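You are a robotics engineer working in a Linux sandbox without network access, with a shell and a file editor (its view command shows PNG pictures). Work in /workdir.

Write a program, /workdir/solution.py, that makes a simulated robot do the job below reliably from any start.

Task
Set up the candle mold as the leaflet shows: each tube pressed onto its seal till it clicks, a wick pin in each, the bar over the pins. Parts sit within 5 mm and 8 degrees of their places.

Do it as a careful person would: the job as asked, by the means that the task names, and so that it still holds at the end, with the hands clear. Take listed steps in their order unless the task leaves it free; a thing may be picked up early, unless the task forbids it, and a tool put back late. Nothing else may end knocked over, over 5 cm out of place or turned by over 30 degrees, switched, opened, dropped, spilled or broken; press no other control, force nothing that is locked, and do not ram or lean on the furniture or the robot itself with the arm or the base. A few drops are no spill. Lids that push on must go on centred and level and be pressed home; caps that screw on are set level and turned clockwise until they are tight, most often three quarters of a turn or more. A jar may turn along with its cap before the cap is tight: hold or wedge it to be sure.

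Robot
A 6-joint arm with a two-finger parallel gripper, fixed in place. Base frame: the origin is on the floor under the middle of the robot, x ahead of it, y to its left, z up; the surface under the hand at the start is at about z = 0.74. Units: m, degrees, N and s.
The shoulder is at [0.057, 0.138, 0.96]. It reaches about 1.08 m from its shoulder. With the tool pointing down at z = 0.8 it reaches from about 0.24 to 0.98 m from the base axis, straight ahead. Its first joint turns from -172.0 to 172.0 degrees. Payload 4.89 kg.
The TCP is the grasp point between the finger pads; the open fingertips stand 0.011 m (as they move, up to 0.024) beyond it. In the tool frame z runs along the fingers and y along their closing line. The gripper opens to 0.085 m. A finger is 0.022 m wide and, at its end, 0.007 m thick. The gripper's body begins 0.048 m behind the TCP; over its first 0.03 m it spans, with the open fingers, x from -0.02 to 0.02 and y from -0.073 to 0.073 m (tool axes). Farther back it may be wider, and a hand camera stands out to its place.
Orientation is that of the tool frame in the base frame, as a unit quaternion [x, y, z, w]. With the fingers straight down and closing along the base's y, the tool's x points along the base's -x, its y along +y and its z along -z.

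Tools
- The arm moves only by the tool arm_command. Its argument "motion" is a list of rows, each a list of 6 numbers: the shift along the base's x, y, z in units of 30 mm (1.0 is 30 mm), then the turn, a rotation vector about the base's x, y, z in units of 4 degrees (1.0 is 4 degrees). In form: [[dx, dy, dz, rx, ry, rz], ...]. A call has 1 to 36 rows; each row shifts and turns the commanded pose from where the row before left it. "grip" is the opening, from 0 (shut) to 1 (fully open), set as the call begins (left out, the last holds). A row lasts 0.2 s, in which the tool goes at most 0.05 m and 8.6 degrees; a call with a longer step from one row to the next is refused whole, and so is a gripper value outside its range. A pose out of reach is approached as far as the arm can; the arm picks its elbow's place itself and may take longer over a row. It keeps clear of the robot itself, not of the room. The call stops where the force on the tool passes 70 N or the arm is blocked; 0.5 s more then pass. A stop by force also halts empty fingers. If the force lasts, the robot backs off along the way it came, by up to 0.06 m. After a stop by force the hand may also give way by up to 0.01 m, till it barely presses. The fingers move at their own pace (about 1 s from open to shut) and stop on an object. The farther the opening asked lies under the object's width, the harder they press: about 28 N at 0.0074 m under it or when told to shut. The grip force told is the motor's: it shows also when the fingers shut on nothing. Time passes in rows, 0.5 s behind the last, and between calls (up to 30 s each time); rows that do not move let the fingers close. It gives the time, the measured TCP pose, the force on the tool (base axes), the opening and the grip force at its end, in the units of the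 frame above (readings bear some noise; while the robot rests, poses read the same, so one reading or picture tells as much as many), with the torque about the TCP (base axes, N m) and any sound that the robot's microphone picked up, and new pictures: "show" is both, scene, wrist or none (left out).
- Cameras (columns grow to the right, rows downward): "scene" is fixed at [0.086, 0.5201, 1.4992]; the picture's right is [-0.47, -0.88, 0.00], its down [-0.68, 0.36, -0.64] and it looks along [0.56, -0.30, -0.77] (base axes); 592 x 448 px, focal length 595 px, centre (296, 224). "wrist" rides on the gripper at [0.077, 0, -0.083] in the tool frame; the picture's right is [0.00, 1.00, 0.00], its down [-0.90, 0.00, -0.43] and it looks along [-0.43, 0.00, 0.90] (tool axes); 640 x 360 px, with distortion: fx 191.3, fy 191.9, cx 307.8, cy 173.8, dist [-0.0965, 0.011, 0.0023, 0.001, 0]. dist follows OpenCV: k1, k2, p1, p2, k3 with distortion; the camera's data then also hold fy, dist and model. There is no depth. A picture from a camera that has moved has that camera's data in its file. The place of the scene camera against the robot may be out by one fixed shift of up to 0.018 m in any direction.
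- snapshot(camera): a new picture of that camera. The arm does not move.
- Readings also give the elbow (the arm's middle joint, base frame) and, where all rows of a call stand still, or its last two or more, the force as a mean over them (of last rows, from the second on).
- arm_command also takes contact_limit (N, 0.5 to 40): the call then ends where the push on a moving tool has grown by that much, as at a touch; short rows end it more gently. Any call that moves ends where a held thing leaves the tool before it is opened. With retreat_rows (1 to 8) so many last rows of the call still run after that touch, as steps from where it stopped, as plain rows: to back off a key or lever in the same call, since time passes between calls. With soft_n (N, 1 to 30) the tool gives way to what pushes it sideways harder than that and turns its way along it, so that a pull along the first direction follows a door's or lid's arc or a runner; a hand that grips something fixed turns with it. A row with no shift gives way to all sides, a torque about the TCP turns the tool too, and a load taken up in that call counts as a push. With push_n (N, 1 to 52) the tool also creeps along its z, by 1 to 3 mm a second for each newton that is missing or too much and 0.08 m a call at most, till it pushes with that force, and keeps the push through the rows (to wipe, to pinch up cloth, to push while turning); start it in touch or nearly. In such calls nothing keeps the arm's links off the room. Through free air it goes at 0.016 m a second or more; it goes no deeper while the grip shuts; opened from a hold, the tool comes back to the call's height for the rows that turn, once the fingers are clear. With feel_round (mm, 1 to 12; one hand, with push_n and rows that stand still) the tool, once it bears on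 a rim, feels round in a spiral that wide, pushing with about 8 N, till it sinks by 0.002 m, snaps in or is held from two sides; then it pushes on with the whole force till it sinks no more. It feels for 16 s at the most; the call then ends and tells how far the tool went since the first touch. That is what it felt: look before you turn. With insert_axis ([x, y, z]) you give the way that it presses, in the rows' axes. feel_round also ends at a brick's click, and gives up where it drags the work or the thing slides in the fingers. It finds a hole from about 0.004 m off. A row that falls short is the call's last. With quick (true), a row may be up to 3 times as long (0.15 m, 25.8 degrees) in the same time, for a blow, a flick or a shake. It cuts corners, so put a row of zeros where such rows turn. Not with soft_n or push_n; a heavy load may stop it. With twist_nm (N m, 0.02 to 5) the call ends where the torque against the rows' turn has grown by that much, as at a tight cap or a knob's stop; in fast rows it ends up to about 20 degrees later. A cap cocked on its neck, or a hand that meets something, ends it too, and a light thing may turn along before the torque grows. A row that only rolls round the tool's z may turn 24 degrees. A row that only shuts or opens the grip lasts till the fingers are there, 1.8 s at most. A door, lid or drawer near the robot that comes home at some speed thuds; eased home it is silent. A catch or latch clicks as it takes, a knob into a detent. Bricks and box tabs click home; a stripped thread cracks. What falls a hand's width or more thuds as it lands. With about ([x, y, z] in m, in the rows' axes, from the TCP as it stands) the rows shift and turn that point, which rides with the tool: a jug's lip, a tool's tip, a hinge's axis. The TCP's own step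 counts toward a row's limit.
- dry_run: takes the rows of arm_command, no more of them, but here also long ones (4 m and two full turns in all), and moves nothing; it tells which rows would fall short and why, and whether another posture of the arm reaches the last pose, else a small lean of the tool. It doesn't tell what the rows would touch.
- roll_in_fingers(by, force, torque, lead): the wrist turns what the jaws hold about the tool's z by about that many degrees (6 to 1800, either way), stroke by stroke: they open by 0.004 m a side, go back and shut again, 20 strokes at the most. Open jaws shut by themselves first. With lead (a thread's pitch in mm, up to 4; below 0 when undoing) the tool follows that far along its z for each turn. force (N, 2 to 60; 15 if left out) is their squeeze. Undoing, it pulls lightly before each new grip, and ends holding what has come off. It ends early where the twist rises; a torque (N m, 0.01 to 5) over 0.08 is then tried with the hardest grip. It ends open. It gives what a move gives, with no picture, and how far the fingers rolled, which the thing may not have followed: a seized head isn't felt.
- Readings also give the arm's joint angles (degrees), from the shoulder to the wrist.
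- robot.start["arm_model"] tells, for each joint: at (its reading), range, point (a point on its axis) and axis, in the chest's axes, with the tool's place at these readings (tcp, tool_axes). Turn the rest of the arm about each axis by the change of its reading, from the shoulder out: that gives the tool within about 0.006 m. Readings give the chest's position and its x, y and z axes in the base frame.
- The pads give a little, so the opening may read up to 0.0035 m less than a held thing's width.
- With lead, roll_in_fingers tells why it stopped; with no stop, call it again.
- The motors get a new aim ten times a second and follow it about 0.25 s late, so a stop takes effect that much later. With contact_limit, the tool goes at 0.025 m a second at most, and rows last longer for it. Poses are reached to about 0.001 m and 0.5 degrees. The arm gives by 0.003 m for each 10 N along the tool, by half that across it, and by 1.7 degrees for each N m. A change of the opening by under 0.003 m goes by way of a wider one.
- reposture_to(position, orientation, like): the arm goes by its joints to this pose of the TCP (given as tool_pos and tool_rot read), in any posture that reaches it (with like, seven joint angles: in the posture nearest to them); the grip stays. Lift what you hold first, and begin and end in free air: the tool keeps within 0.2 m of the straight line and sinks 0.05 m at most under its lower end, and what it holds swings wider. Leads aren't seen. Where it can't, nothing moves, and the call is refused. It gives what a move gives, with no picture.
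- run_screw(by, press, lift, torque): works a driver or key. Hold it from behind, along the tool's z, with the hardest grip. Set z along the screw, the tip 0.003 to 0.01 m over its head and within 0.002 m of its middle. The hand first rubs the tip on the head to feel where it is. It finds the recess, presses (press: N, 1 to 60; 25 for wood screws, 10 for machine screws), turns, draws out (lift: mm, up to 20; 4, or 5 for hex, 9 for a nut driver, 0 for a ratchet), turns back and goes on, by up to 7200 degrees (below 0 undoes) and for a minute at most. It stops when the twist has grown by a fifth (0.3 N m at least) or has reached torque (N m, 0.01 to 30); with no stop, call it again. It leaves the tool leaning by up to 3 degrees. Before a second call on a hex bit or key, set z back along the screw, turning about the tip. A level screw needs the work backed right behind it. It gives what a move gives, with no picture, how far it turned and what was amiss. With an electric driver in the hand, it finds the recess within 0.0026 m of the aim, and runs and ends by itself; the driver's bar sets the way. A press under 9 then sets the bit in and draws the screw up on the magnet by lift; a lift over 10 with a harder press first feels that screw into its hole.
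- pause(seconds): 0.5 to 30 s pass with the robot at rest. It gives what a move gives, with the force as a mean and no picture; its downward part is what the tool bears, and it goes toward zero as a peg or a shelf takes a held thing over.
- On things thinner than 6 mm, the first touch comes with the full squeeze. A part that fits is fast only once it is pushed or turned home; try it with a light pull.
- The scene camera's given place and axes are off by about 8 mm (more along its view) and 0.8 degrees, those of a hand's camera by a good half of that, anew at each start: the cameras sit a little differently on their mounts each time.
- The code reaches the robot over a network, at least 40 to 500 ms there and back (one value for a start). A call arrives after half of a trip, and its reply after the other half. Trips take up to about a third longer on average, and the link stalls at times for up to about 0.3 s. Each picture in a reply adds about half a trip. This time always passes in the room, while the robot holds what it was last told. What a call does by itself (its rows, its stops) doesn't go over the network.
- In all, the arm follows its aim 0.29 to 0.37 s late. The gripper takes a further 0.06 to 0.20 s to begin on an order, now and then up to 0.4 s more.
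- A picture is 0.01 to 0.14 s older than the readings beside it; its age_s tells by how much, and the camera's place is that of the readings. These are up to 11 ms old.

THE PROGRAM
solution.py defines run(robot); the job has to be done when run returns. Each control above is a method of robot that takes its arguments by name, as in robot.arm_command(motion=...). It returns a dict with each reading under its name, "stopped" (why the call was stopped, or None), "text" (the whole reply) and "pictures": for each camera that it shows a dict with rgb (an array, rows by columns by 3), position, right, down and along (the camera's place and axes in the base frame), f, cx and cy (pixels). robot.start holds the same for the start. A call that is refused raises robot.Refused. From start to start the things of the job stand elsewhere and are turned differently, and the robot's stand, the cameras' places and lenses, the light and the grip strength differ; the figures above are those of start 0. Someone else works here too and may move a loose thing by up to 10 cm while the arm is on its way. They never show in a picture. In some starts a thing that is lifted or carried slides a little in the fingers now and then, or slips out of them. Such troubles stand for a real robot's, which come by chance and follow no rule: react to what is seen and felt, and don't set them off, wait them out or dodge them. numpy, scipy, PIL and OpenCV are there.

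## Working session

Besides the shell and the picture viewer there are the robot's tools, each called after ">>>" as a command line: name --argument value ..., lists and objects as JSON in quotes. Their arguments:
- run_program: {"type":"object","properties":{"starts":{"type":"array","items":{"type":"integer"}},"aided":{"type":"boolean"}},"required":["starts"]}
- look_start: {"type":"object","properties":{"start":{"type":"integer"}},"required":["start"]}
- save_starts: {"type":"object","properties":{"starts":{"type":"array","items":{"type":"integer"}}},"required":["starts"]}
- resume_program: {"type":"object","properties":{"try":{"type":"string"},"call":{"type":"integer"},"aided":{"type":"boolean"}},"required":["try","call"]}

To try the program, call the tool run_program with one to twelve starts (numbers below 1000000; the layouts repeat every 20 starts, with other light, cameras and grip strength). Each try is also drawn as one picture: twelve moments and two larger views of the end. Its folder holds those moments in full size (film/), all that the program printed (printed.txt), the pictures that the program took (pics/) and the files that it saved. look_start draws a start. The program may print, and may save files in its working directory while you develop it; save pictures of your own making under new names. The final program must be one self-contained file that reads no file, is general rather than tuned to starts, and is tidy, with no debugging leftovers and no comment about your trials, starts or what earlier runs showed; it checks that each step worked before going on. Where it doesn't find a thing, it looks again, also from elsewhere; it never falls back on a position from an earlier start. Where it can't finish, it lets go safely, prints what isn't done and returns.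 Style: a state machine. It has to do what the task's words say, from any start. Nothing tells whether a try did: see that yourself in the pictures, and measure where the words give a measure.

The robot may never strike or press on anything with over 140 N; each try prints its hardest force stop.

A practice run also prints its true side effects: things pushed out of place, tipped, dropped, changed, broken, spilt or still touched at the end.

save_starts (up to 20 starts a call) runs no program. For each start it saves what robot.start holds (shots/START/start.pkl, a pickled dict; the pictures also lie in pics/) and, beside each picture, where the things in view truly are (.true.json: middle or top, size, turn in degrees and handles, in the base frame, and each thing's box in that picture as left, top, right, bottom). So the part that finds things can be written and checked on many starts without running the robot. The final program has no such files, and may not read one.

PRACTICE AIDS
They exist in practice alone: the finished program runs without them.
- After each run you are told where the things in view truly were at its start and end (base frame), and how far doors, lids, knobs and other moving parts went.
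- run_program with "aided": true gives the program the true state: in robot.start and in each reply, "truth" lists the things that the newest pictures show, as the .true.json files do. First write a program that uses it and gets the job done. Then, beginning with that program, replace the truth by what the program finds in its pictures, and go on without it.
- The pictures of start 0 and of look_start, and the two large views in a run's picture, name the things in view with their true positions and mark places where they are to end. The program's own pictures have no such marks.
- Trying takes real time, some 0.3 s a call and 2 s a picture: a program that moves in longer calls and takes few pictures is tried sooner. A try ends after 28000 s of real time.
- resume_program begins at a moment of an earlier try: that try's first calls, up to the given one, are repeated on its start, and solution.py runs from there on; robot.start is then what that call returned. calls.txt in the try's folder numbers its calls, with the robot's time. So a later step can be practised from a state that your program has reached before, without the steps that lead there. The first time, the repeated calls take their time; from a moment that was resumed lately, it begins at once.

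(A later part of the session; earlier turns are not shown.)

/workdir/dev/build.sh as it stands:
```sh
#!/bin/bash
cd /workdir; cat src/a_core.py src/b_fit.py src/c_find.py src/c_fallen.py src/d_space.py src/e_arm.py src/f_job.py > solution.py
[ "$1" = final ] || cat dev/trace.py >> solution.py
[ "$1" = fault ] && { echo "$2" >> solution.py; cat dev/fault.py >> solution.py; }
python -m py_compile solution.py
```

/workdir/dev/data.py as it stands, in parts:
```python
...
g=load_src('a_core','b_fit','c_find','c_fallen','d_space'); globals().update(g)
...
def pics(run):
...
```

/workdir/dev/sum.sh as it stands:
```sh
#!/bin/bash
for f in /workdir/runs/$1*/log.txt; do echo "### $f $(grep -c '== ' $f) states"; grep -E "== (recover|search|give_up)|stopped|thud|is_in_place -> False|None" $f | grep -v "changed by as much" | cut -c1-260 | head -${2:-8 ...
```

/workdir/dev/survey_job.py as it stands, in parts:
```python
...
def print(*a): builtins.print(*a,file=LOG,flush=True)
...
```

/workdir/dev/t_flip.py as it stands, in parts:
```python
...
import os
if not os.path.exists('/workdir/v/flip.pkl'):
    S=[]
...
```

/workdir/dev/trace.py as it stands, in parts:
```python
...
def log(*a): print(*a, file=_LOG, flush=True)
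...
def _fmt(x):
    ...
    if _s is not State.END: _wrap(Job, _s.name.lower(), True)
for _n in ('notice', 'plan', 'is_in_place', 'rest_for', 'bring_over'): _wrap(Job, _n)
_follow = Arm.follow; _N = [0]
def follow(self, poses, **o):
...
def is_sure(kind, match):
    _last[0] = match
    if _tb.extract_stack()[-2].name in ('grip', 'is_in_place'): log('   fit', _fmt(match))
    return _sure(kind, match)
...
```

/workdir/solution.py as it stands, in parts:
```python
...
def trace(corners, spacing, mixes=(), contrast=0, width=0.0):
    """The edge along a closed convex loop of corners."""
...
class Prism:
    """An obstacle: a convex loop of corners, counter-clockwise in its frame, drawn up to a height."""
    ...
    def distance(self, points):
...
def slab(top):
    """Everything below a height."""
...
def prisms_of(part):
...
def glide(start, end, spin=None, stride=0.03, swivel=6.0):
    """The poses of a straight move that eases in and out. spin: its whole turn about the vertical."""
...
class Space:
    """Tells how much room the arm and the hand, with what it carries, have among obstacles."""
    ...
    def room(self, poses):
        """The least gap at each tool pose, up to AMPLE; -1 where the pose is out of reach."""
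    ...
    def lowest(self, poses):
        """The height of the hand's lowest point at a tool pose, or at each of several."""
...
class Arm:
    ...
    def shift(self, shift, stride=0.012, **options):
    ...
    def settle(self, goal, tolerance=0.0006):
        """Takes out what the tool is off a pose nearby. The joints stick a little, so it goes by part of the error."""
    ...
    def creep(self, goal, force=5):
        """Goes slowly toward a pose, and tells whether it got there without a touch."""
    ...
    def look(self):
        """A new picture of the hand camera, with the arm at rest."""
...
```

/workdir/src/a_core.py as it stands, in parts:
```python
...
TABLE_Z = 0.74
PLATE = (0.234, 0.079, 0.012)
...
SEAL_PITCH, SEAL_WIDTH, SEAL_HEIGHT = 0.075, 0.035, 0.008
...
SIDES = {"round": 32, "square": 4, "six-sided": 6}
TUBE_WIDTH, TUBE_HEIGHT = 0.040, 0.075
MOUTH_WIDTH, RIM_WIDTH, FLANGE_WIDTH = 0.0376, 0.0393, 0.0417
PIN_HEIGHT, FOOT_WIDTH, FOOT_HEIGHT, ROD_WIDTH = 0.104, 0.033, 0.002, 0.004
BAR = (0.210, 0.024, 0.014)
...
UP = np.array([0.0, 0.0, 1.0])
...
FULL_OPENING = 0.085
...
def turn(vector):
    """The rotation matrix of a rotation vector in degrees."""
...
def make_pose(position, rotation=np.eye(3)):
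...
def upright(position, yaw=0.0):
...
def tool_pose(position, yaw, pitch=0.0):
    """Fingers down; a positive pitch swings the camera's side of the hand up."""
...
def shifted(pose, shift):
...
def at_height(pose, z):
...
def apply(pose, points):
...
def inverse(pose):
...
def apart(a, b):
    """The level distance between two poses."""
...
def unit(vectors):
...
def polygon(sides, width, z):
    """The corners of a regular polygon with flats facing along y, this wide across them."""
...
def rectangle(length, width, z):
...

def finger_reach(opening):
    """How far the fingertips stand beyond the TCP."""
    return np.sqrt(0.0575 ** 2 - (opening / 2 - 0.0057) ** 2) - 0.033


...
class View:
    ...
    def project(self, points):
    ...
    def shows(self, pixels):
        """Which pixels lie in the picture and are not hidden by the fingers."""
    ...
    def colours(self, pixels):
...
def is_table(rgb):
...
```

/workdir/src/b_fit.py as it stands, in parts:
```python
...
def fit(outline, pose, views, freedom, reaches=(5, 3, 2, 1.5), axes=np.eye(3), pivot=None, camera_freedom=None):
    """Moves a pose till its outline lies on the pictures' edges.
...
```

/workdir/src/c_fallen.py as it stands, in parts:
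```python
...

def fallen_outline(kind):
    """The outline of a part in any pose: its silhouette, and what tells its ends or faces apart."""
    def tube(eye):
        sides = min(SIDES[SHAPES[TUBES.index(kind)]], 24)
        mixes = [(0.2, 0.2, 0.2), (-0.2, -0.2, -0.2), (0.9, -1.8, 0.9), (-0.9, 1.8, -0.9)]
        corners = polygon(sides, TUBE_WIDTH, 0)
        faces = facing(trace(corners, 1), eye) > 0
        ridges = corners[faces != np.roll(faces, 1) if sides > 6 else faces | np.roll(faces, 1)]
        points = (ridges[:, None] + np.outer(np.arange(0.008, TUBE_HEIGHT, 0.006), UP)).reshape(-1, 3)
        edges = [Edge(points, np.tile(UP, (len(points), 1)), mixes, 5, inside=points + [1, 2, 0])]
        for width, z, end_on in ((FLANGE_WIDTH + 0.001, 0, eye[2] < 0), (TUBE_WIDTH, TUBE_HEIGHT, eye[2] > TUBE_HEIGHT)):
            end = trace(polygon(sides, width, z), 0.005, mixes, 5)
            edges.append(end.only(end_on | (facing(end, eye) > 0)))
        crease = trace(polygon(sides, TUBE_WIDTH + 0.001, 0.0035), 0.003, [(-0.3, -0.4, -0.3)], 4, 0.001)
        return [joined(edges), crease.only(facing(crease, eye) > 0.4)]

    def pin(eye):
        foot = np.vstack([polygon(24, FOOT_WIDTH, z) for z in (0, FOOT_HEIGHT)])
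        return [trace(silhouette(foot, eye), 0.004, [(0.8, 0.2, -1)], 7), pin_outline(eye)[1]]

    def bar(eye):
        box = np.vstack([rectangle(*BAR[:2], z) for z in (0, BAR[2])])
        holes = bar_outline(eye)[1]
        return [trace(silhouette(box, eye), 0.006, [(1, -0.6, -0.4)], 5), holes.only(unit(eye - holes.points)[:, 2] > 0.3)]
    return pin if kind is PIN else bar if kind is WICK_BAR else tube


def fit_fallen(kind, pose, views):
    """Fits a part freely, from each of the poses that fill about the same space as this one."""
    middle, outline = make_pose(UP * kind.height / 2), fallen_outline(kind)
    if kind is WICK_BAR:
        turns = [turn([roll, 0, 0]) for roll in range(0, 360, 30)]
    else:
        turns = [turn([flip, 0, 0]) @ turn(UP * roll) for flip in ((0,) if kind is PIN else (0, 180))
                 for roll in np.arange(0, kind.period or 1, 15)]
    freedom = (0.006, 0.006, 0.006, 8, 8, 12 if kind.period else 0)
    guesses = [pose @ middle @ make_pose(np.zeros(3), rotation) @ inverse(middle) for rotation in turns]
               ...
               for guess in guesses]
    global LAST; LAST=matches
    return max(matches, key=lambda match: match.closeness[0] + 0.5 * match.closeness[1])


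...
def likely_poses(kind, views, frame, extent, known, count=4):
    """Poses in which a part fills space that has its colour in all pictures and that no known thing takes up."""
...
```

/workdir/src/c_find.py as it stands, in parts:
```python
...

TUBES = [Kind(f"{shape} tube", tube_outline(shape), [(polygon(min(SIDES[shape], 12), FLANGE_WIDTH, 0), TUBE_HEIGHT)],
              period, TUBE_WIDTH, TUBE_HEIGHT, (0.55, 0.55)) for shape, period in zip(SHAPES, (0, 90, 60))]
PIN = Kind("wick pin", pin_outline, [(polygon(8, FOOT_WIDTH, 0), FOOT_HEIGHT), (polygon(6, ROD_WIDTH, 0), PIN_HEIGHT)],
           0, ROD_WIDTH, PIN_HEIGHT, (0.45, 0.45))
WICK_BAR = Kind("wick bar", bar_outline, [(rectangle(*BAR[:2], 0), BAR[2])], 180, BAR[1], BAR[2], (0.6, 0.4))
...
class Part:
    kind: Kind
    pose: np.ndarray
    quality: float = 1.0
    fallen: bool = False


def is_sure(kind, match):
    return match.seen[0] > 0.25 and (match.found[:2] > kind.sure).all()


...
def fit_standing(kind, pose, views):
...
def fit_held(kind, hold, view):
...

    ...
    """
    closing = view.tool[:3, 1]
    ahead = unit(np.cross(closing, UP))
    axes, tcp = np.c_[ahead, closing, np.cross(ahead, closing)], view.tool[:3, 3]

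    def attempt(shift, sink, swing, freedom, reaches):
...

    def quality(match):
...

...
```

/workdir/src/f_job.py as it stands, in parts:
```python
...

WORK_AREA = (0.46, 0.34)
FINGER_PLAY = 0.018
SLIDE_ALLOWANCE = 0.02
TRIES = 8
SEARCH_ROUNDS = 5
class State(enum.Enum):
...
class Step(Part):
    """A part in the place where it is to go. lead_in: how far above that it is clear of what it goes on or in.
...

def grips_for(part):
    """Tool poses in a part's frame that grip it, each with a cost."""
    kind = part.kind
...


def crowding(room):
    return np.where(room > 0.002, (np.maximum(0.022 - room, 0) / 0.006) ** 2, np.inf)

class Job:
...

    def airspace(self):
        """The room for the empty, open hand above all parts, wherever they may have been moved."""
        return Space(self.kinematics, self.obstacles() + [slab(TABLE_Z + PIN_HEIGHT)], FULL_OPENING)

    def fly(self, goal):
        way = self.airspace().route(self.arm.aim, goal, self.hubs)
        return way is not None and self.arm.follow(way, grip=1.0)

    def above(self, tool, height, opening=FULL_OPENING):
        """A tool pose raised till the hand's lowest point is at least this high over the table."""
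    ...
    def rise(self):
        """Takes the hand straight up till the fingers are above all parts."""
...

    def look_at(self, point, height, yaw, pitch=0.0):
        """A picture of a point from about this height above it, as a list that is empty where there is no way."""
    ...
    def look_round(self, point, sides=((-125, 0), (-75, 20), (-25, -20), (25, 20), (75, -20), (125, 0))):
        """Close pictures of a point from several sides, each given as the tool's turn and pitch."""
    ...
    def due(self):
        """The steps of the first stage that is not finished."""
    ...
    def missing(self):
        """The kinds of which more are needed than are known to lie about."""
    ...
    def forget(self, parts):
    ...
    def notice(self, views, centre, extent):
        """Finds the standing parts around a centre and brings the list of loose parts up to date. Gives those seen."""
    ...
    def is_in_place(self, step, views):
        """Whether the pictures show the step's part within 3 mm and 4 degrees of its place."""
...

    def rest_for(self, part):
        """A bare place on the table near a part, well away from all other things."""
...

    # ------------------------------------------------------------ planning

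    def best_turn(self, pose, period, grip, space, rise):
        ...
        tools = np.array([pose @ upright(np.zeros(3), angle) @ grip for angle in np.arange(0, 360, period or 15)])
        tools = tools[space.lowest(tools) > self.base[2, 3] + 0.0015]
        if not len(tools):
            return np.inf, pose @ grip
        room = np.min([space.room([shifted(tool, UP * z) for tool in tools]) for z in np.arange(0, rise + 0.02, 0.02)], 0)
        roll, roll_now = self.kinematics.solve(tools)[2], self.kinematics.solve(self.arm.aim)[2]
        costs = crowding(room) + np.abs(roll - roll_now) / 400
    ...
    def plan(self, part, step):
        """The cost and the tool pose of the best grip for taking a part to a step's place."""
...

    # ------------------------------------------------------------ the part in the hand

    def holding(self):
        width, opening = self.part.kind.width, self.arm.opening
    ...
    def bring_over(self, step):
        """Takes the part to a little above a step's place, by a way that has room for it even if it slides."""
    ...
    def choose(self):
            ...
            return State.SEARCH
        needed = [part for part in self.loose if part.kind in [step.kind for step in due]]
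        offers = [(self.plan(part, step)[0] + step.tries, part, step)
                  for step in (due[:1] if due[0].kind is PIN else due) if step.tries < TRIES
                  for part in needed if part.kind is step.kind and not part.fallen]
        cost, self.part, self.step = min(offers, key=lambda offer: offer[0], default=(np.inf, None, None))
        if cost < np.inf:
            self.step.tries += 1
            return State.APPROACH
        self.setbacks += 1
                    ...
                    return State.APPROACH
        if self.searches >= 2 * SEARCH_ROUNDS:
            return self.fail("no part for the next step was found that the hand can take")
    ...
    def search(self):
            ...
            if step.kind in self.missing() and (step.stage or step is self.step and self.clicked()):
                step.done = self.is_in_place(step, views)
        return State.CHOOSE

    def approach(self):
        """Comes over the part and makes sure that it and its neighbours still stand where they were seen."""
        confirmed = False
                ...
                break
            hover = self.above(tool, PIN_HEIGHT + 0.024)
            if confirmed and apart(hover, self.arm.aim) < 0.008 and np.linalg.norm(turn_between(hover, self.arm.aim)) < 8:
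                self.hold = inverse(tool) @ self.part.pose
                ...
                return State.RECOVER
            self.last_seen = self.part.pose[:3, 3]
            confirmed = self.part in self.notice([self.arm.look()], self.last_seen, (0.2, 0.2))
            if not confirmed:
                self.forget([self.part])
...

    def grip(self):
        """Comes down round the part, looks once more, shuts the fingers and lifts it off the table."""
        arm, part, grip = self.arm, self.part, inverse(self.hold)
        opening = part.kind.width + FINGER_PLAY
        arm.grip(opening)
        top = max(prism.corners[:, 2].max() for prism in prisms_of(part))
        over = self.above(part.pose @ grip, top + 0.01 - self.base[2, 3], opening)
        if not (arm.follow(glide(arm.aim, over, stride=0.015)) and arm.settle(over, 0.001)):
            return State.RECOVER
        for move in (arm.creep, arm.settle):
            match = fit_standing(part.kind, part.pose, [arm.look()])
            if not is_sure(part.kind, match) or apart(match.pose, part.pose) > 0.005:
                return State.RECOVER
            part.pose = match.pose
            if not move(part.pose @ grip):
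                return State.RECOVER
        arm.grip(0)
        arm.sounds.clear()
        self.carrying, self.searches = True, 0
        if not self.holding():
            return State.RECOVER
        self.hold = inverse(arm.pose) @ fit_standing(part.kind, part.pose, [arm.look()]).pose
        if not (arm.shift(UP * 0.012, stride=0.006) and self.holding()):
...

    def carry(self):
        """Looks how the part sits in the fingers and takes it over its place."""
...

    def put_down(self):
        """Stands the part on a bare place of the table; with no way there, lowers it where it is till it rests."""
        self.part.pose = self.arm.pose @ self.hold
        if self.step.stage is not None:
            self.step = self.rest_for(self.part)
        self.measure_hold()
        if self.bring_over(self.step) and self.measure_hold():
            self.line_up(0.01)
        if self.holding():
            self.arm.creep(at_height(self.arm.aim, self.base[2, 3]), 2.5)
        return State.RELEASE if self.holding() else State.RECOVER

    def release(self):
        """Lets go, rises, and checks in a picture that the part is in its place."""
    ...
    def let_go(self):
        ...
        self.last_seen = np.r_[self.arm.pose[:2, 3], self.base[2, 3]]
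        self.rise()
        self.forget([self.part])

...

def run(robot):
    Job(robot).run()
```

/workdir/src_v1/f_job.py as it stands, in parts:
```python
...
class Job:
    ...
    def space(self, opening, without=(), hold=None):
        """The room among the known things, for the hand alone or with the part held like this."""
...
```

View /workdir/v/a.png

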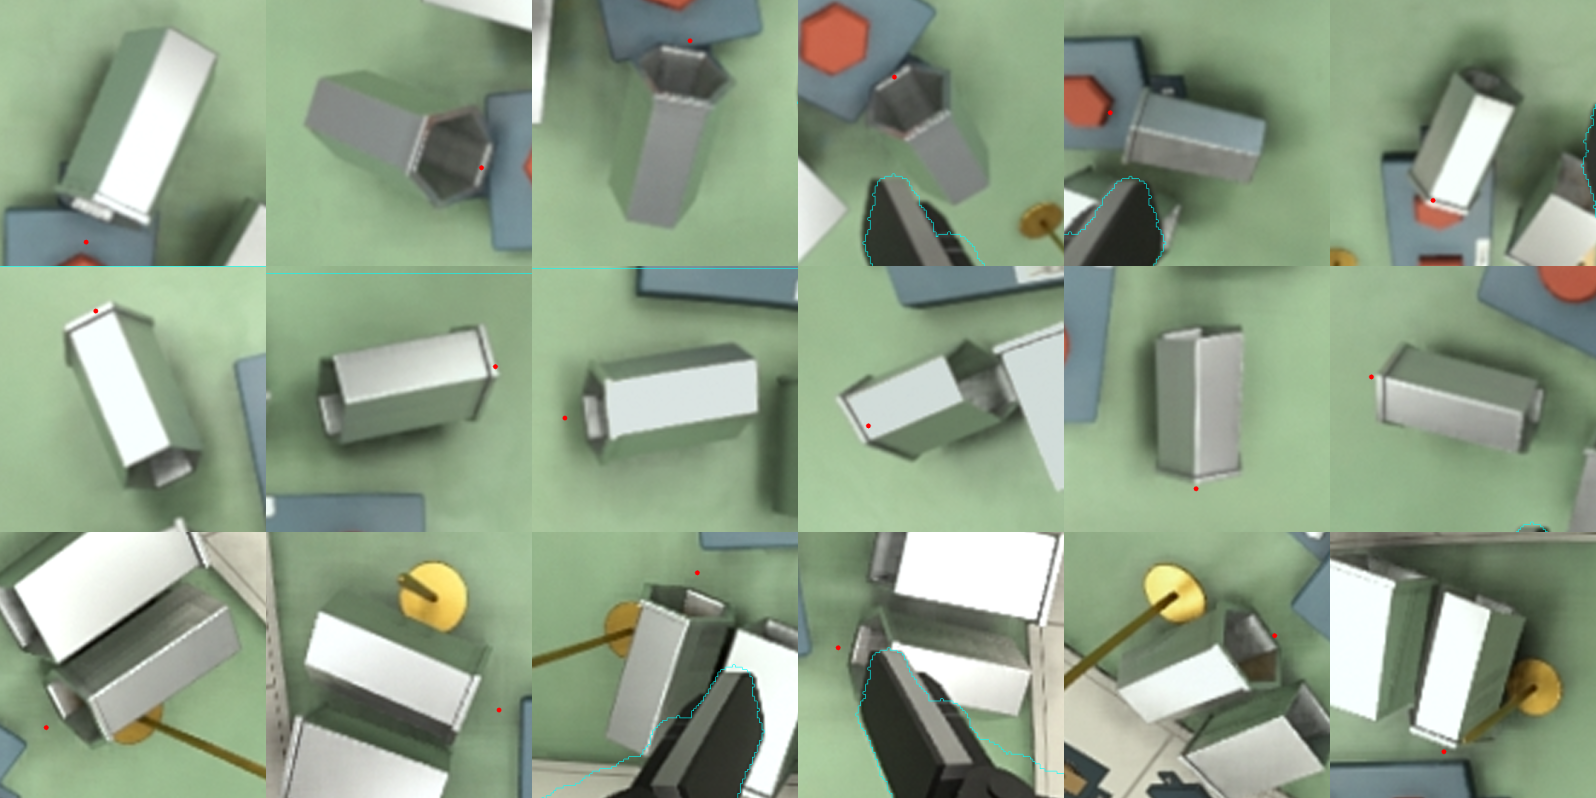

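```bash
cd /workdir && sed -i 's/crease.only(facing(crease, eye) > 0.4)\]/crease.only((facing(crease, eye) > 0.4) \& (eye[2] > 0.005))]/' src/c_fallen.py && cd dev && cat > t_flip2.py <<'E'
from t_fallen import *
S=pickle.load(open('/workdir/v/flip.pkl','rb'))
VV={r:[p['view'] for p in pics(r) if 'search' in p['where']][-18:] for r in {s[0] for s in S}}
src=open('/workdir/src/c_fallen.py').read()
for name,rep in (('base',[]),('fw',[('FLANGE_WIDTH + 0.001','0.044')]),('z3',[('0.0035','0.003'),('FLANGE_WIDTH + 0.001','0.044')]),('z4',[('0.0035','0.004'),('FLANGE_WIDTH + 0.001','0.044')]),('w2',[('TUBE_WIDTH + 0.001','TUBE_WIDTH + 0.002'),('FLANGE_WIDTH + 0.001','0.044')]),('c2',[('-0.3)], 4,','-0.3)], 2,'),('FLANGE_WIDTH + 0.001','0.044')])):
    s=src
    for a,b in rep: s=s.replace(a,b)
    exec(s,g); out=[]
    for r,k,pose in S:
        kind=TUBES[k]; ms=[]
        for q in (pose,pose@make_pose(UP*.075,turn([180,0,0]))):
            ms.append(fit(g['fallen_outline'](kind),q,VV[r][:9],(.006,.006,.006,8,8,12*bool(k)),(5,3,2,1.5),q[:3,:3],apply(q,UP*.0375)).closeness*100)
        out.append('%d,%d/%d,%d'%(*ms[0],*ms[1]))
    print(name,'  '.join(out))
E
python t_flip2.py
```

```text
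base 70,93/63,5  65,98/58,10  55,74/52,37  72,86/63,0  64,72/61,5  62,93/53,10  68,77/60,2  61,87/51,0  55,0/52,21
fw 68,92/61,5  67,98/56,9  54,72/47,43  73,87/61,0  64,72/60,5  60,93/50,9  69,78/59,1  61,88/49,0  57,0/50,23
z3 69,93/61,12  67,97/56,10  53,72/48,49  72,87/61,2  64,72/60,7  61,94/50,10  70,80/59,3  61,88/49,0  57,0/50,22
z4 67,93/62,2  67,98/56,10  54,73/47,29  72,86/61,0  65,73/60,3  59,93/50,10  68,79/59,0  60,87/49,0  57,0/49,22
w2 68,93/61,12  67,98/56,10  54,73/48,45  72,87/61,1  64,70/60,6  61,94/50,15  70,77/59,5  61,88/49,0  57,0/50,23
c2 68,92/61,20  67,98/56,11  54,81/47,57  73,88/61,2  64,77/60,8  60,93/50,10  69,82/59,3  61,89/49,0  57,0/49,26
```

```bash
cd /workdir && python - <<'E'
p='src/c_fallen.py'; s=open(p).read()
s=s.replace("FLANGE_WIDTH + 0.001","FLANGE_OUTSIDE").replace("0.0035","FLANGE_HEIGHT")
s=s.replace("    global LAST; LAST=matches\n    return max(matches, key=lambda match: match.closeness[0] + 0.5 * match.closeness[1])",
"    return max(matches, key=lambda match: match.closeness[0] + 0.4 * (match.closeness[1] - 0.45) * (match.seen[1] > 0))")
s+='''

def is_sure_fallen(match):
    return match.seen[0] > 0.3 and match.closeness[0] > 0.42 and match.found[1] > 0.3


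def find_fallen(kinds, views, frame, extent, known):
    """The best fitting part of these kinds in any pose, or None."""
    matches = [(kind, fit_fallen(kind, pose, views)) for kind in kinds
               for pose in likely_poses(kind, views, frame, extent, known)]
    parts = [Part(kind, match.pose, match.closeness[0], True) for kind, match in matches if is_sure_fallen(match)]
    return max(parts, key=lambda part: part.quality, default=None)
'''
open(p,'w').write(s)
p='src/a_core.py'; s=open(p).read()
s=s.replace("MOUTH_WIDTH, RIM_WIDTH, FLANGE_WIDTH = 0.0376, 0.0393, 0.0417\n","MOUTH_WIDTH, RIM_WIDTH = 0.0376, 0.0393\nFLANGE_WIDTH, FLANGE_OUTSIDE, FLANGE_HEIGHT = 0.0417, 0.044, 0.004\n")
s=s.replace('''def finger_reach(''','''def way_out(tool):
    """The most upward direction in which the open fingers slide off what stands between them."""
    return unit(UP - tool[2, 1] * tool[:3, 1])


def finger_reach(''')
open(p,'w').write(s)
p='src/c_find.py'; s=open(p).read()
s=s.replace('''    fallen: bool = False
''','''    fallen: bool = False

    @property
    def middle(self):
        return apply(self.pose, UP * self.kind.height / 2)
''')
s=s.replace('''    closing = view.tool[:3, 1]
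    ahead = unit(np.cross(closing, UP))
    axes, tcp = np.c_[ahead, closing, np.cross(ahead, closing)], view.tool[:3, 3]
''','''    closing, tcp = view.tool[:3, 1], view.tool[:3, 3]
    axes = np.c_[np.cross(closing, way_out(view.tool)), closing, way_out(view.tool)]
''')
s=s.replace("[(polygon(min(SIDES[shape], 12), FLANGE_WIDTH, 0), TUBE_HEIGHT)]","[(polygon(min(SIDES[shape], 12), FLANGE_WIDTH, 0), TUBE_HEIGHT)]")
open(p,'w').write(s)

p='src/f_job.py'; s=open(p).read()
def sub(a,b,new):
    global s
    i=s.index(a); j=s.index(b,i); s=s[:i]+new+s[j:]
sub("def grips_for(part):","def crowding",'''def grip_over(point, depth, width, yaw, pitch):
    """The tool pose whose fingertips reach this deep past a point when shut to this width."""
    fingers = tool_pose(np.zeros(3), yaw, pitch)[:3, :3]
    return make_pose(point - fingers[:, 2] * (finger_reach(width) - depth), fingers)


def grips_for(part):
    """Tool poses in a part's frame that grip it, each with a cost: from its top, or if it lies, from its side."""
    kind = part.kind
    for pitch in (0, 12, -12, 24, -24, 36, -36):
        if kind is not WICK_BAR:
            yield abs(pitch) / 24, tool_pose(UP * (kind.height - (0.005 if kind is PIN else 0.010)), 0, pitch)
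        elif pitch > -30:
            height = 0.003 + 0.011 * abs(np.sin(np.radians(pitch)))
            for along in (0, 0.04, -0.04, 0.085, -0.085):
                yield abs(pitch) / 12 + abs(along) / 0.04, grip_over([along, 0, height], 0, kind.width, 0, pitch)
    if part.fallen and kind is not WICK_BAR:
        depths = (0.008, 0.004, 0.002) if kind is PIN else (0.012, 0.008, 0.004)
        yaws = (0, 30) if kind.period == 60 else (0,)
        for pitch, share, depth, yaw in itertools.product((45, 57, 70, 90, 115, -45, -70, -90, -115), (0.35, 0.55, 0.78),
                                                          depths, yaws):
            cost = 2 + abs(pitch - 57) / 30 + 3 * abs(share - 0.45) + depths.index(depth) + yaw / 30
            yield cost, grip_over(UP * share * kind.height, depth, kind.width, yaw, pitch)


''')
sub("    def airspace(self):","    def fly(",'''    def airspace(self):
        """The room for the empty, open hand above all parts, wherever they may have been moved or have fallen."""
        perched = [Prism(self.base, rectangle(*PLATE[:2], 0), PLATE[2] + TUBE_HEIGHT + PIN_HEIGHT)] if self.missing() else []
        return Space(self.kinematics, self.obstacles() + perched + [slab(TABLE_Z + PIN_HEIGHT)], FULL_OPENING)

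''')
sub("    def above(self","    def look_at(",'''    def backed_off(self, tool, space, room):
        """The nearest pose on the way out from a tool pose that has this much room, else the roomiest."""
        poses = [shifted(tool, way_out(tool) * length) for length in np.arange(0, 0.25, 0.004)]
        return poses[np.minimum(space.room(poses), room).argmax()]

    def above(self, tool, height, opening):
        """The nearest pose on the way out from a tool pose with the whole hand above a height."""
        return self.backed_off(tool, Space(self.kinematics, [slab(height)], opening), 0)

''')
sub("    def rest_for(self","    # ------------------------------------------------------------ planning",'''    def notice_fallen(self):
        """Finds a missing part in any pose, measures it from close by, and tells whether there was one."""
        part = find_fallen(self.missing(), self.views, self.base, FALL_AREA, self.obstacles())
        views = [] if part is None else self.look_round(part.middle)
        match = fit_fallen(part.kind, part.pose, views) if len(views) > 2 else None
        if match is None or not is_sure_fallen(match):
            return False
        self.loose.append(replace(part, pose=match.pose))
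        return True

    def rests_for(self, part):
        """A bare place on the table near a part, well away from all else: to stand on, and to lie on as it does now."""
        obstacles = self.obstacles([part])
        rim = trace(part.kind.loops[0][0], 0.01).points

        def cost(pose):
            gap = min(prism.distance(apply(pose, rim + UP * 0.012)).min() for prism in obstacles)
            pixels = [(view, view.project(apply(pose, rim * 1.3))) for view in self.views]
            bare = np.concatenate([is_table(view.colours(p))[view.shows(p)] for view, p in pixels] + [[False]]).mean()
            return apart(pose, part.pose) + 8 * max(0.1 - gap, 0) + 2 * (1 - bare)
        places = itertools.product(np.arange(-0.24, 0.25, 0.04), np.arange(-0.3, -0.09, 0.04))
        standing = min((self.base @ upright([x, y, 0]) for x, y in places), key=cost)
        underside = np.r_[part.middle[:2], min(prism.corners[:, 2].min() for prism in prisms_of(part))]
        lying = shifted(part.pose, standing[:3, 3] - underside)
        return [Step(part.kind, pose, words=f"the {part.kind.name} on the table") for pose in (standing, lying)]

''')
s=s.replace('''        room = np.min([space.room([shifted(tool, UP * z) for tool in tools]) for z in np.arange(0, rise + 0.02, 0.02)], 0)
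''','''        room = np.min([space.room([shifted(tool, way_out(tool) * length) for tool in tools])
                       for length in np.arange(0, rise + 0.02, 0.02)], 0)
''')
s=s.replace("        tools = tools[space.lowest(tools) > self.base[2, 3] + 0.0015]\n","        tools = tools[(space.lowest(tools) > self.base[2, 3] + 0.0015) & (tools[:, 2, 2] < -0.25)]\n")
s=s.replace('''    # ------------------------------------------------------------ the part in the hand
''','''    def take_up(self, offers):
        """Of pairs of a part and a step, takes up the easiest, and tells whether any can be done."""
        costs = [(self.plan(part, step)[0] + step.tries, part, step) for part, step in offers]
        cost, part, step = min(costs, key=lambda offer: offer[0], default=(np.inf, None, None))
        if cost < np.inf:
            self.part, self.step = part, step
            step.tries += 1
        return cost < np.inf

    def clear_away(self, parts):
        """Takes up the first of these parts that can be moved to a rest, and tells whether there is one."""
        moving = any(self.take_up([(part, rest)]) for part in parts for rest in self.rests_for(part))
        self.setbacks += moving
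        return moving

    # ------------------------------------------------------------ the part in the hand
''')
sub("        needed = [part for part in self.loose if part.kind in","        if self.searches >= 2 * SEARCH_ROUNDS:",'''        needed = [part for part in self.loose if part.kind in [step.kind for step in due]]
        direct = [(part, step) for step in (due[:1] if due[0].kind is PIN else due) if step.tries < TRIES
                  for part in needed if part.kind is step.kind and not part.fallen]
        gaps = {part: min([apart(part.pose, other.pose) for other in needed], default=1) for part in self.loose}
        hindering = sorted((part for part in self.loose if gaps[part] < 0.13 and not part.fallen), key=gaps.get)
        if self.clear_away(part for part in self.loose if part.fallen) or self.take_up(direct) or self.clear_away(hindering):
            return State.APPROACH
''')
s=s.replace('''                step.done = self.is_in_place(step, views)
        return State.CHOOSE
''','''                step.done = self.is_in_place(step, views)
        while number and self.missing() and self.notice_fallen():
            continue
        return State.CHOOSE
''')
sub("            hover = self.above(tool, PIN_HEIGHT + 0.024)","            if confirmed and",'''            hover = self.backed_off(tool, self.airspace(), 0.022)
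''')
s=s.replace('''            self.last_seen = self.part.pose[:3, 3]
            confirmed = self.part in self.notice([self.arm.look()], self.last_seen, (0.2, 0.2))
''','''            self.last_seen = self.part.pose[:3, 3]
            confirmed = self.part.fallen or self.part in self.notice([self.arm.look()], self.last_seen, (0.2, 0.2))
''')
sub("    def grip(self):","    def carry(self):",'''    def grip(self):
        """Comes down round the part, looking at it on the way, shuts the fingers and lifts it a little."""
        arm, part, grip = self.arm, self.part, inverse(self.hold)
        opening = part.kind.width + FINGER_PLAY
        arm.grip(opening)
        over = self.above(part.pose @ grip, max(prism.corners[:, 2].max() for prism in prisms_of(part)) + 0.01, opening)
        if not (arm.follow(glide(arm.aim, over, stride=0.015)) and arm.settle(over, 0.001)):
            return State.RECOVER
        if not all(self.still_there() and move(part.pose @ grip) for move in (arm.creep, arm.settle)):
            return State.RECOVER
        arm.grip(0)
        arm.sounds.clear()
        self.carrying, self.searches = True, 0
        if not self.holding():
            return State.RECOVER
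        self.still_there()
        self.hold = inverse(arm.pose) @ part.pose
        if not (arm.shift(UP * 0.012, stride=0.006) and self.holding()):
            return State.RECOVER
        return State.PUT_DOWN if self.step.stage is None else State.CARRY

''')
s=s.replace('''    def holding(self):''','''    def still_there(self):
        """Measures the standing part anew, and tells whether it is where it was. One picture is too little if it lies."""
        if self.part.fallen:
            return True
        match = fit_standing(self.part.kind, self.part.pose, [self.arm.look()])
        sure = is_sure(self.part.kind, match) and apart(match.pose, self.part.pose) < 0.005
        self.part.pose = match.pose if sure else self.part.pose
        return sure

    def holding(self):''')
sub("    def put_down(self):","    def release(self):",'''    def put_down(self):
        """Sets the part on a bare place of the table; with no way there, lowers it where it is till it rests."""
        self.part.pose = self.arm.pose @ self.hold
        rests = [self.step] if self.step.stage is None else []
        for self.step in rests + self.rests_for(self.part):
            if not self.holding() or self.bring_over(self.step):
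                break
        if self.holding():
            self.arm.creep(at_height(self.arm.aim, self.base[2, 3]), 2.5)
        return State.RELEASE if self.holding() else State.RECOVER

''')
s=s.replace("        self.rise()\n        self.forget([self.part])","""        top = self.above(self.arm.aim, self.base[2, 3] + PLATE[2] + SEAL_HEIGHT + PIN_HEIGHT + 0.018, self.arm.opening)
        self.arm.follow(glide(self.arm.aim, top, stride=0.015))
        self.forget([self.part])""")
s=s.replace("WORK_AREA = (0.46, 0.34)\n","WORK_AREA, FALL_AREA = (0.46, 0.34), (0.39, 0.36)\n")
open(p,'w').write(s)
p='dev/trace.py'; s=open(p).read()
s=s.replace("'rest_for', 'bring_over'","'rests_for', 'bring_over', 'notice_fallen'").replace("in ('grip', 'is_in_place')","in ('still_there',)")
s=s.replace("def run(robot):","""_sf = is_sure_fallen
def is_sure_fallen(m):
    if m.closeness[0] > .3: log('   fallen', _fmt(m), (m.closeness * 100).round())
    return _sf(m)
def run(robot):""")
open(p,'w').write(s)
E
dev/build.sh fault "MODE='some'; MAXDROPS=2; PDROP={0:.3,1:.35,2:.6}"; python -m pyflakes solution.py 2>/dev/null | head
```

```text
(no output)
```

>>> run_program --starts '[14,15,16,17]' --aided true

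```text
start 14: the program ran to its end; ended at 1351 s after 479 calls; force stops 0; side effects: none; picture: runs/015_start14/film.png
truly, at the start (base frame, m): wick pin middle [0.893, 0.197, 0.792], turned -141.0 degrees; wick pin middle [0.862, 0.137, 0.792], turned -10.0 degrees; wick pin middle [0.748, 0.169, 0.792], turned 44.0 degrees; wick bar middle [0.601, 0.149, 0.747], turned 112.0 degrees; round mold tube middle [0.607, 0.492, 0.777], turned -43.0 degrees; square mold tube middle [0.574, 0.411, 0.777], turned 128.0 degrees; six-sided mold tube middle [0.51, 0.568, 0.777], turned -99.0 degrees; corrugated card middle [0.327, 0.578, 0.756], turned -45.0 degrees; daisy blotter middle [0.39, 0.642, 0.755], turned -45.0 degrees; sheet rest middle [0.39, 0.642, 0.747], turned -45.0 degrees; wing nut middle [0.184, 0.7, 0.749], turned -25.0 degrees; corrugated card middle [0.454, 0.706, 0.756], turned -45.0 degrees; press bottom board middle [0.226, 0.806, 0.772], turned -45.0 degrees
truly, at the end (base frame, m): wick pin middle [0.785, 0.247, 0.812], turned -108.0 degrees; wick pin middle [0.678, 0.354, 0.812], turned 6.0 degrees; wick pin middle [0.732, 0.3, 0.812], turned 37.0 degrees; wick bar middle [0.733, 0.301, 0.834], turned 135.0 degrees; round mold tube middle [0.679, 0.354, 0.79], turned -58.0 degrees; square mold tube middle [0.732, 0.301, 0.79], turned 134.0 degrees; six-sided mold tube middle [0.785, 0.248, 0.79], turned 134.0 degrees; candle mold leaflet middle [0.894, 0.494, 0.873], turned -49.0 degrees
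The robot refused a call: row 1 steps farther than a row can; nothing moved
The robot refused a call: row 1 steps farther than a row can; nothing moved

start 15: the program ran to its end; ended at 1579 s after 622 calls; force stops 0; side effects: none; picture: runs/015_start15/film.png
truly, at the start (base frame, m): wick pin middle [0.811, 0.195, 0.792], turned 141.0 degrees; wick pin middle [0.793, 0.299, 0.792], turned 45.0 degrees; wick pin middle [0.871, 0.097, 0.792], turned 158.0 degrees; wick bar middle [0.741, 0.083, 0.747], turned 135.0 degrees; round mold tube middle [0.541, 0.232, 0.777], turned -165.0 degrees; square mold tube middle [0.531, 0.428, 0.777], turned -65.0 degrees; six-sided mold tube middle [0.628, 0.183, 0.777], turned 136.0 degrees
truly, at the end (base frame, m): wick pin middle [0.661, 0.301, 0.812], turned 132.0 degrees; wick pin middle [0.715, 0.248, 0.812], turned 28.0 degrees; wick pin middle [0.609, 0.354, 0.812], turned -177.0 degrees; wick bar middle [0.661, 0.301, 0.834], turned 135.0 degrees; round mold tube middle [0.608, 0.354, 0.79], turned -150.0 degrees; square mold tube middle [0.661, 0.301, 0.79], turned -46.0 degrees; six-sided mold tube middle [0.714, 0.248, 0.79], turned -165.0 degrees; candle mold leaflet middle [0.837, 0.5, 0.873], turned -43.0 degrees

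start 16: the program ran to its end; ended at 879 s after 389 calls; force stops 0; side effects: none; picture: runs/015_start16/film.png
truly, at the start (base frame, m): wick pin middle [0.301, 0.571, 0.792], turned -1.0 degrees; wick pin middle [0.377, 0.543, 0.792], turned 160.0 degrees; wick pin middle [0.516, 0.699, 0.792], turned -44.0 degrees; wick bar middle [0.175, 0.471, 0.747], turned 37.0 degrees; round mold tube middle [0.209, 0.799, 0.777], turned 150.0 degrees; square mold tube middle [-0.023, 0.525, 0.777], turned -119.0 degrees; six-sided mold tube middle [0.034, 0.752, 0.777], turned 43.0 degrees
truly, at the end (base frame, m): wick pin middle [0.255, 0.68, 0.812], turned 11.0 degrees; wick pin middle [0.18, 0.681, 0.812], turned 175.0 degrees; wick pin middle [0.33, 0.68, 0.812], turned -25.0 degrees; wick bar middle [0.255, 0.68, 0.834], turned 0.0 degrees; round mold tube middle [0.18, 0.68, 0.79], turned 150.0 degrees; square mold tube middle [0.255, 0.68, 0.79], turned 180.0 degrees; six-sided mold tube middle [0.33, 0.68, 0.79], turned 0.0 degrees; candle mold leaflet middle [0.241, 0.944, 0.873], turned 0.0 degrees

start 17: the program ran to its end; ended at 553 s after 299 calls; force stops 0; side effects: none; picture: runs/015_start17/film.png
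truly, at the start (base frame, m): wick pin middle [0.373, 0.763, 0.792], turned 5.0 degrees; wick pin middle [0.742, 0.67, 0.792], turned -70.0 degrees; wick pin middle [0.675, 0.61, 0.792], turned 31.0 degrees; wick bar middle [0.51, 0.448, 0.747], turned 71.0 degrees; round mold tube middle [0.333, 0.697, 0.777], turned 61.0 degrees; square mold tube middle [0.404, 0.611, 0.777], turned -61.0 degrees; six-sided mold tube middle [0.315, 0.57, 0.777], turned -102.0 degrees
truly, at the end (base frame, m): wick pin middle [0.555, 0.68, 0.812], turned -23.0 degrees; wick pin middle [0.631, 0.678, 0.812], turned -70.0 degrees; wick pin middle [0.48, 0.679, 0.812], turned 38.0 degrees; wick bar middle [0.554, 0.68, 0.834], turned -180.0 degrees; round mold tube middle [0.48, 0.68, 0.79], turned 46.0 degrees; square mold tube middle [0.555, 0.68, 0.79], turned -90.0 degrees; six-sided mold tube middle [0.63, 0.68, 0.79], turned -120.0 degrees; candle mold leaflet middle [0.55, 0.93, 0.873], turned 4.0 degrees
```

```bash
cd /workdir; wc -l src/*.py; dev/sum.sh 015 60 | cut -c1-200 | head -150
```

```text
  282 src/a_core.py
  208 src/b_fit.py
  131 src/c_fallen.py
  121 src/c_find.py
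  129 src/d_space.py
   63 src/e_arm.py
  551 src/f_job.py
 1485 total
### /workdir/runs/015_start14/log.txt 120 states
     #83 33 {} [509.5 568.4 921.2] err [-274.6  320.4   67.9] F [0.1, -0.1, 0.1] g 0.0003  stopped in row 8: the held thing left the tool; the commanded pose is now the measured one
== recover t=207.7 cpu=22 the six-sided tube on its seal
== search t=211.2 cpu=22 the six-sided tube on its seal
== recover t=227.5 cpu=35 the six-sided tube on its seal
== search t=242.5 cpu=35 the six-sided tube on its seal
== recover t=258.1 cpu=50 the six-sided tube on its seal
== search t=274.1 cpu=50 the six-sided tube on its seal
== search t=289.6 cpu=54 the six-sided tube on its seal
== search t=430.1 cpu=73 the six-sided tube on the table
     #160 28 {} [442.4 341.1 928.5] err [-316.8  121.1   27.7] F [0.4, -0.6, 0.1] g 0.0  stopped in row 10: the held thing left the tool; the commanded pose is now the measured one
== recover t=483.7 cpu=79 the six-sided tube on its seal
== search t=487.6 cpu=79 the six-sided tube on its seal
     #234 20 {} [882.9 203.9 972.3] err [164.1 -72.8  10.4] F [0.1, 0.3, 0.6] g 0.0  stopped in row 10: the held thing left the tool; the commanded pose is now the measured one
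== recover t=652.2 cpu=92 a wick pin in the square tube
== search t=655.6 cpu=92 a wick pin in the square tube
     #257 19 {} [747.4 171.  968.7] err [  15.5 -129.3   14.1] F [0.7, -0.2, 0.1] g 0.0  stopped in row 9: the held thing left the tool; the commanded pose is now the measured one
== recover t=706.6 cpu=99 a wick pin in the square tube
== search t=709.7 cpu=99 a wick pin in the square tube
== recover t=818.8 cpu=110 a wick pin in the six-sided tube
== search t=821.8 cpu=110 a wick pin in the six-sided tube
== search t=836.1 cpu=114 a wick pin in the six-sided tube
   is_in_place -> False
   plan -> [inf, None]
== search t=995.7 cpu=133 the wick pin on the table
== search t=1012.4 cpu=137 the wick pin on the table
   is_in_place -> False
== search t=1157.7 cpu=150 the wick pin on the table
== search t=1176.8 cpu=155 the wick pin on the table
### /workdir/runs/015_start15/log.txt 140 states
== recover t=133.3 cpu=19 the six-sided tube on its seal
== search t=136.7 cpu=19 the six-sided tube on its seal
== search t=150.5 cpu=25 the six-sided tube on its seal
== search t=300.2 cpu=47 the six-sided tube on the table
     #156 25 {} [507.2 203.5 927.3] err [-206.8  -44.9   73.8] F [0.3, -0.3, -1.5] g 0.0001  stopped in row 9: the held thing left the tool; the commanded pose is now the measured one
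== recover t=388.6 cpu=58 the six-sided tube on its seal
== search t=391.4 cpu=58 the six-sided tube on its seal
     #240 4 {'grip': 0.18823529411764706} [640.7 294.6 955.7] err [ 0.6 -0.1 -0.6] F [0.0, -0.3, 0.1] g 0.0159 thud 
== recover t=537.0 cpu=70 a wick pin in the square tube
== search t=539.2 cpu=70 a wick pin in the square tube
== search t=553.1 cpu=74 a wick pin in the square tube
   is_in_place -> False
   is_in_place -> False
== search t=701.1 cpu=107 the wick pin on the table
== search t=722.1 cpu=114 a wick pin in the square tube
== search t=737.5 cpu=119 a wick pin in the square tube
   is_in_place -> False
   is_in_place -> False
   plan -> [inf, None]
== search t=881.3 cpu=140 the wick pin on the table
== search t=894.9 cpu=144 the wick pin on the table
   is_in_place -> False
   is_in_place -> False
== search t=1008.3 cpu=160 the wick pin on the table
== search t=1020.6 cpu=164 the wick pin on the table
== search t=1067.3 cpu=172 a wick pin in the square tube
== search t=1084.3 cpu=176 a wick pin in the square tube
   is_in_place -> False
   is_in_place -> False
     #446 24 {} [504.4 203.2 926.5] err [-0.4  0.3 59.5] F [1.4, 0.8, -0.5] g 0.0 thud stopped in row 22: the held thing left the tool; the commanded pose is now the measured one
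== recover t=1193.2 cpu=192 the wick pin on the table
== search t=1195.5 cpu=192 the wick pin on the table
== search t=1207.4 cpu=196 the wick pin on the table
   is_in_place -> False
   is_in_place -> False
== search t=1328.1 cpu=208 the wick pin on the table
== search t=1341.2 cpu=212 the wick pin on the table
     #553 22 {} [502.2 202.3 956.1] err [-211.4  -46.7   -0.3] F [-0.6, 0.2, -1.8] g 0.0  stopped in row 8: the held thing left the tool; the commanded pose is now the measured one
== recover t=1453.0 cpu=221 a wick pin in the six-sided tube
== search t=1455.5 cpu=221 a wick pin in the six-sided tube
### /workdir/runs/015_start16/log.txt 80 states
== recover t=179.1 cpu=22 the square tube on its seal
== search t=182.5 cpu=22 the square tube on its seal
== search t=196.9 cpu=27 the square tube on its seal
     #127 36 {} [284.3 375.9 804.2] err [-0.  -1.3  5.1] F [0.4, -0.7, -0.9] g 0.0404  stopped in row 36: the arm was blocked (forearm on something outside); the commanded pose is now the measured one
     #128 2 {} [284.  375.6 804.9] err [-0.3 -1.6  5.8] F [-0.8, 0.0, -0.3] g 0.0404  stopped in row 2: the arm was blocked (forearm on something outside); the commanded pose is now the measured one
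== search t=350.7 cpu=53 the square tube on the table
== search t=365.6 cpu=57 the square tube on the table
== search t=500.5 cpu=79 the square tube on the table
== search t=513.7 cpu=83 the square tube on the table
== recover t=639.8 cpu=95 a wick pin in the round tube
== search t=642.1 cpu=95 a wick pin in the round tube
### /workdir/runs/015_start17/log.txt 60 states
     #117 19 {} [371.5 761.8 963.7] err [-107.9   82.2    6.2] F [0.0, 0.5, 0.4] g 0.0002  stopped in row 8: the held thing left the tool; the commanded pose is now the measured one
== recover t=233.2 cpu=26 a wick pin in the round tube
== search t=235.7 cpu=26 a wick pin in the round tube
     #243 3 {'grip': 0.4235294117647059} [553.9 654.3 943.6] err [0.5 0.7 1.9] F [0.5, 0.1, 0.8] g 0.0364 thud, thud 
== recover t=449.4 cpu=41 the bar over the pins
== search t=452.2 cpu=41 the bar over the pins
```

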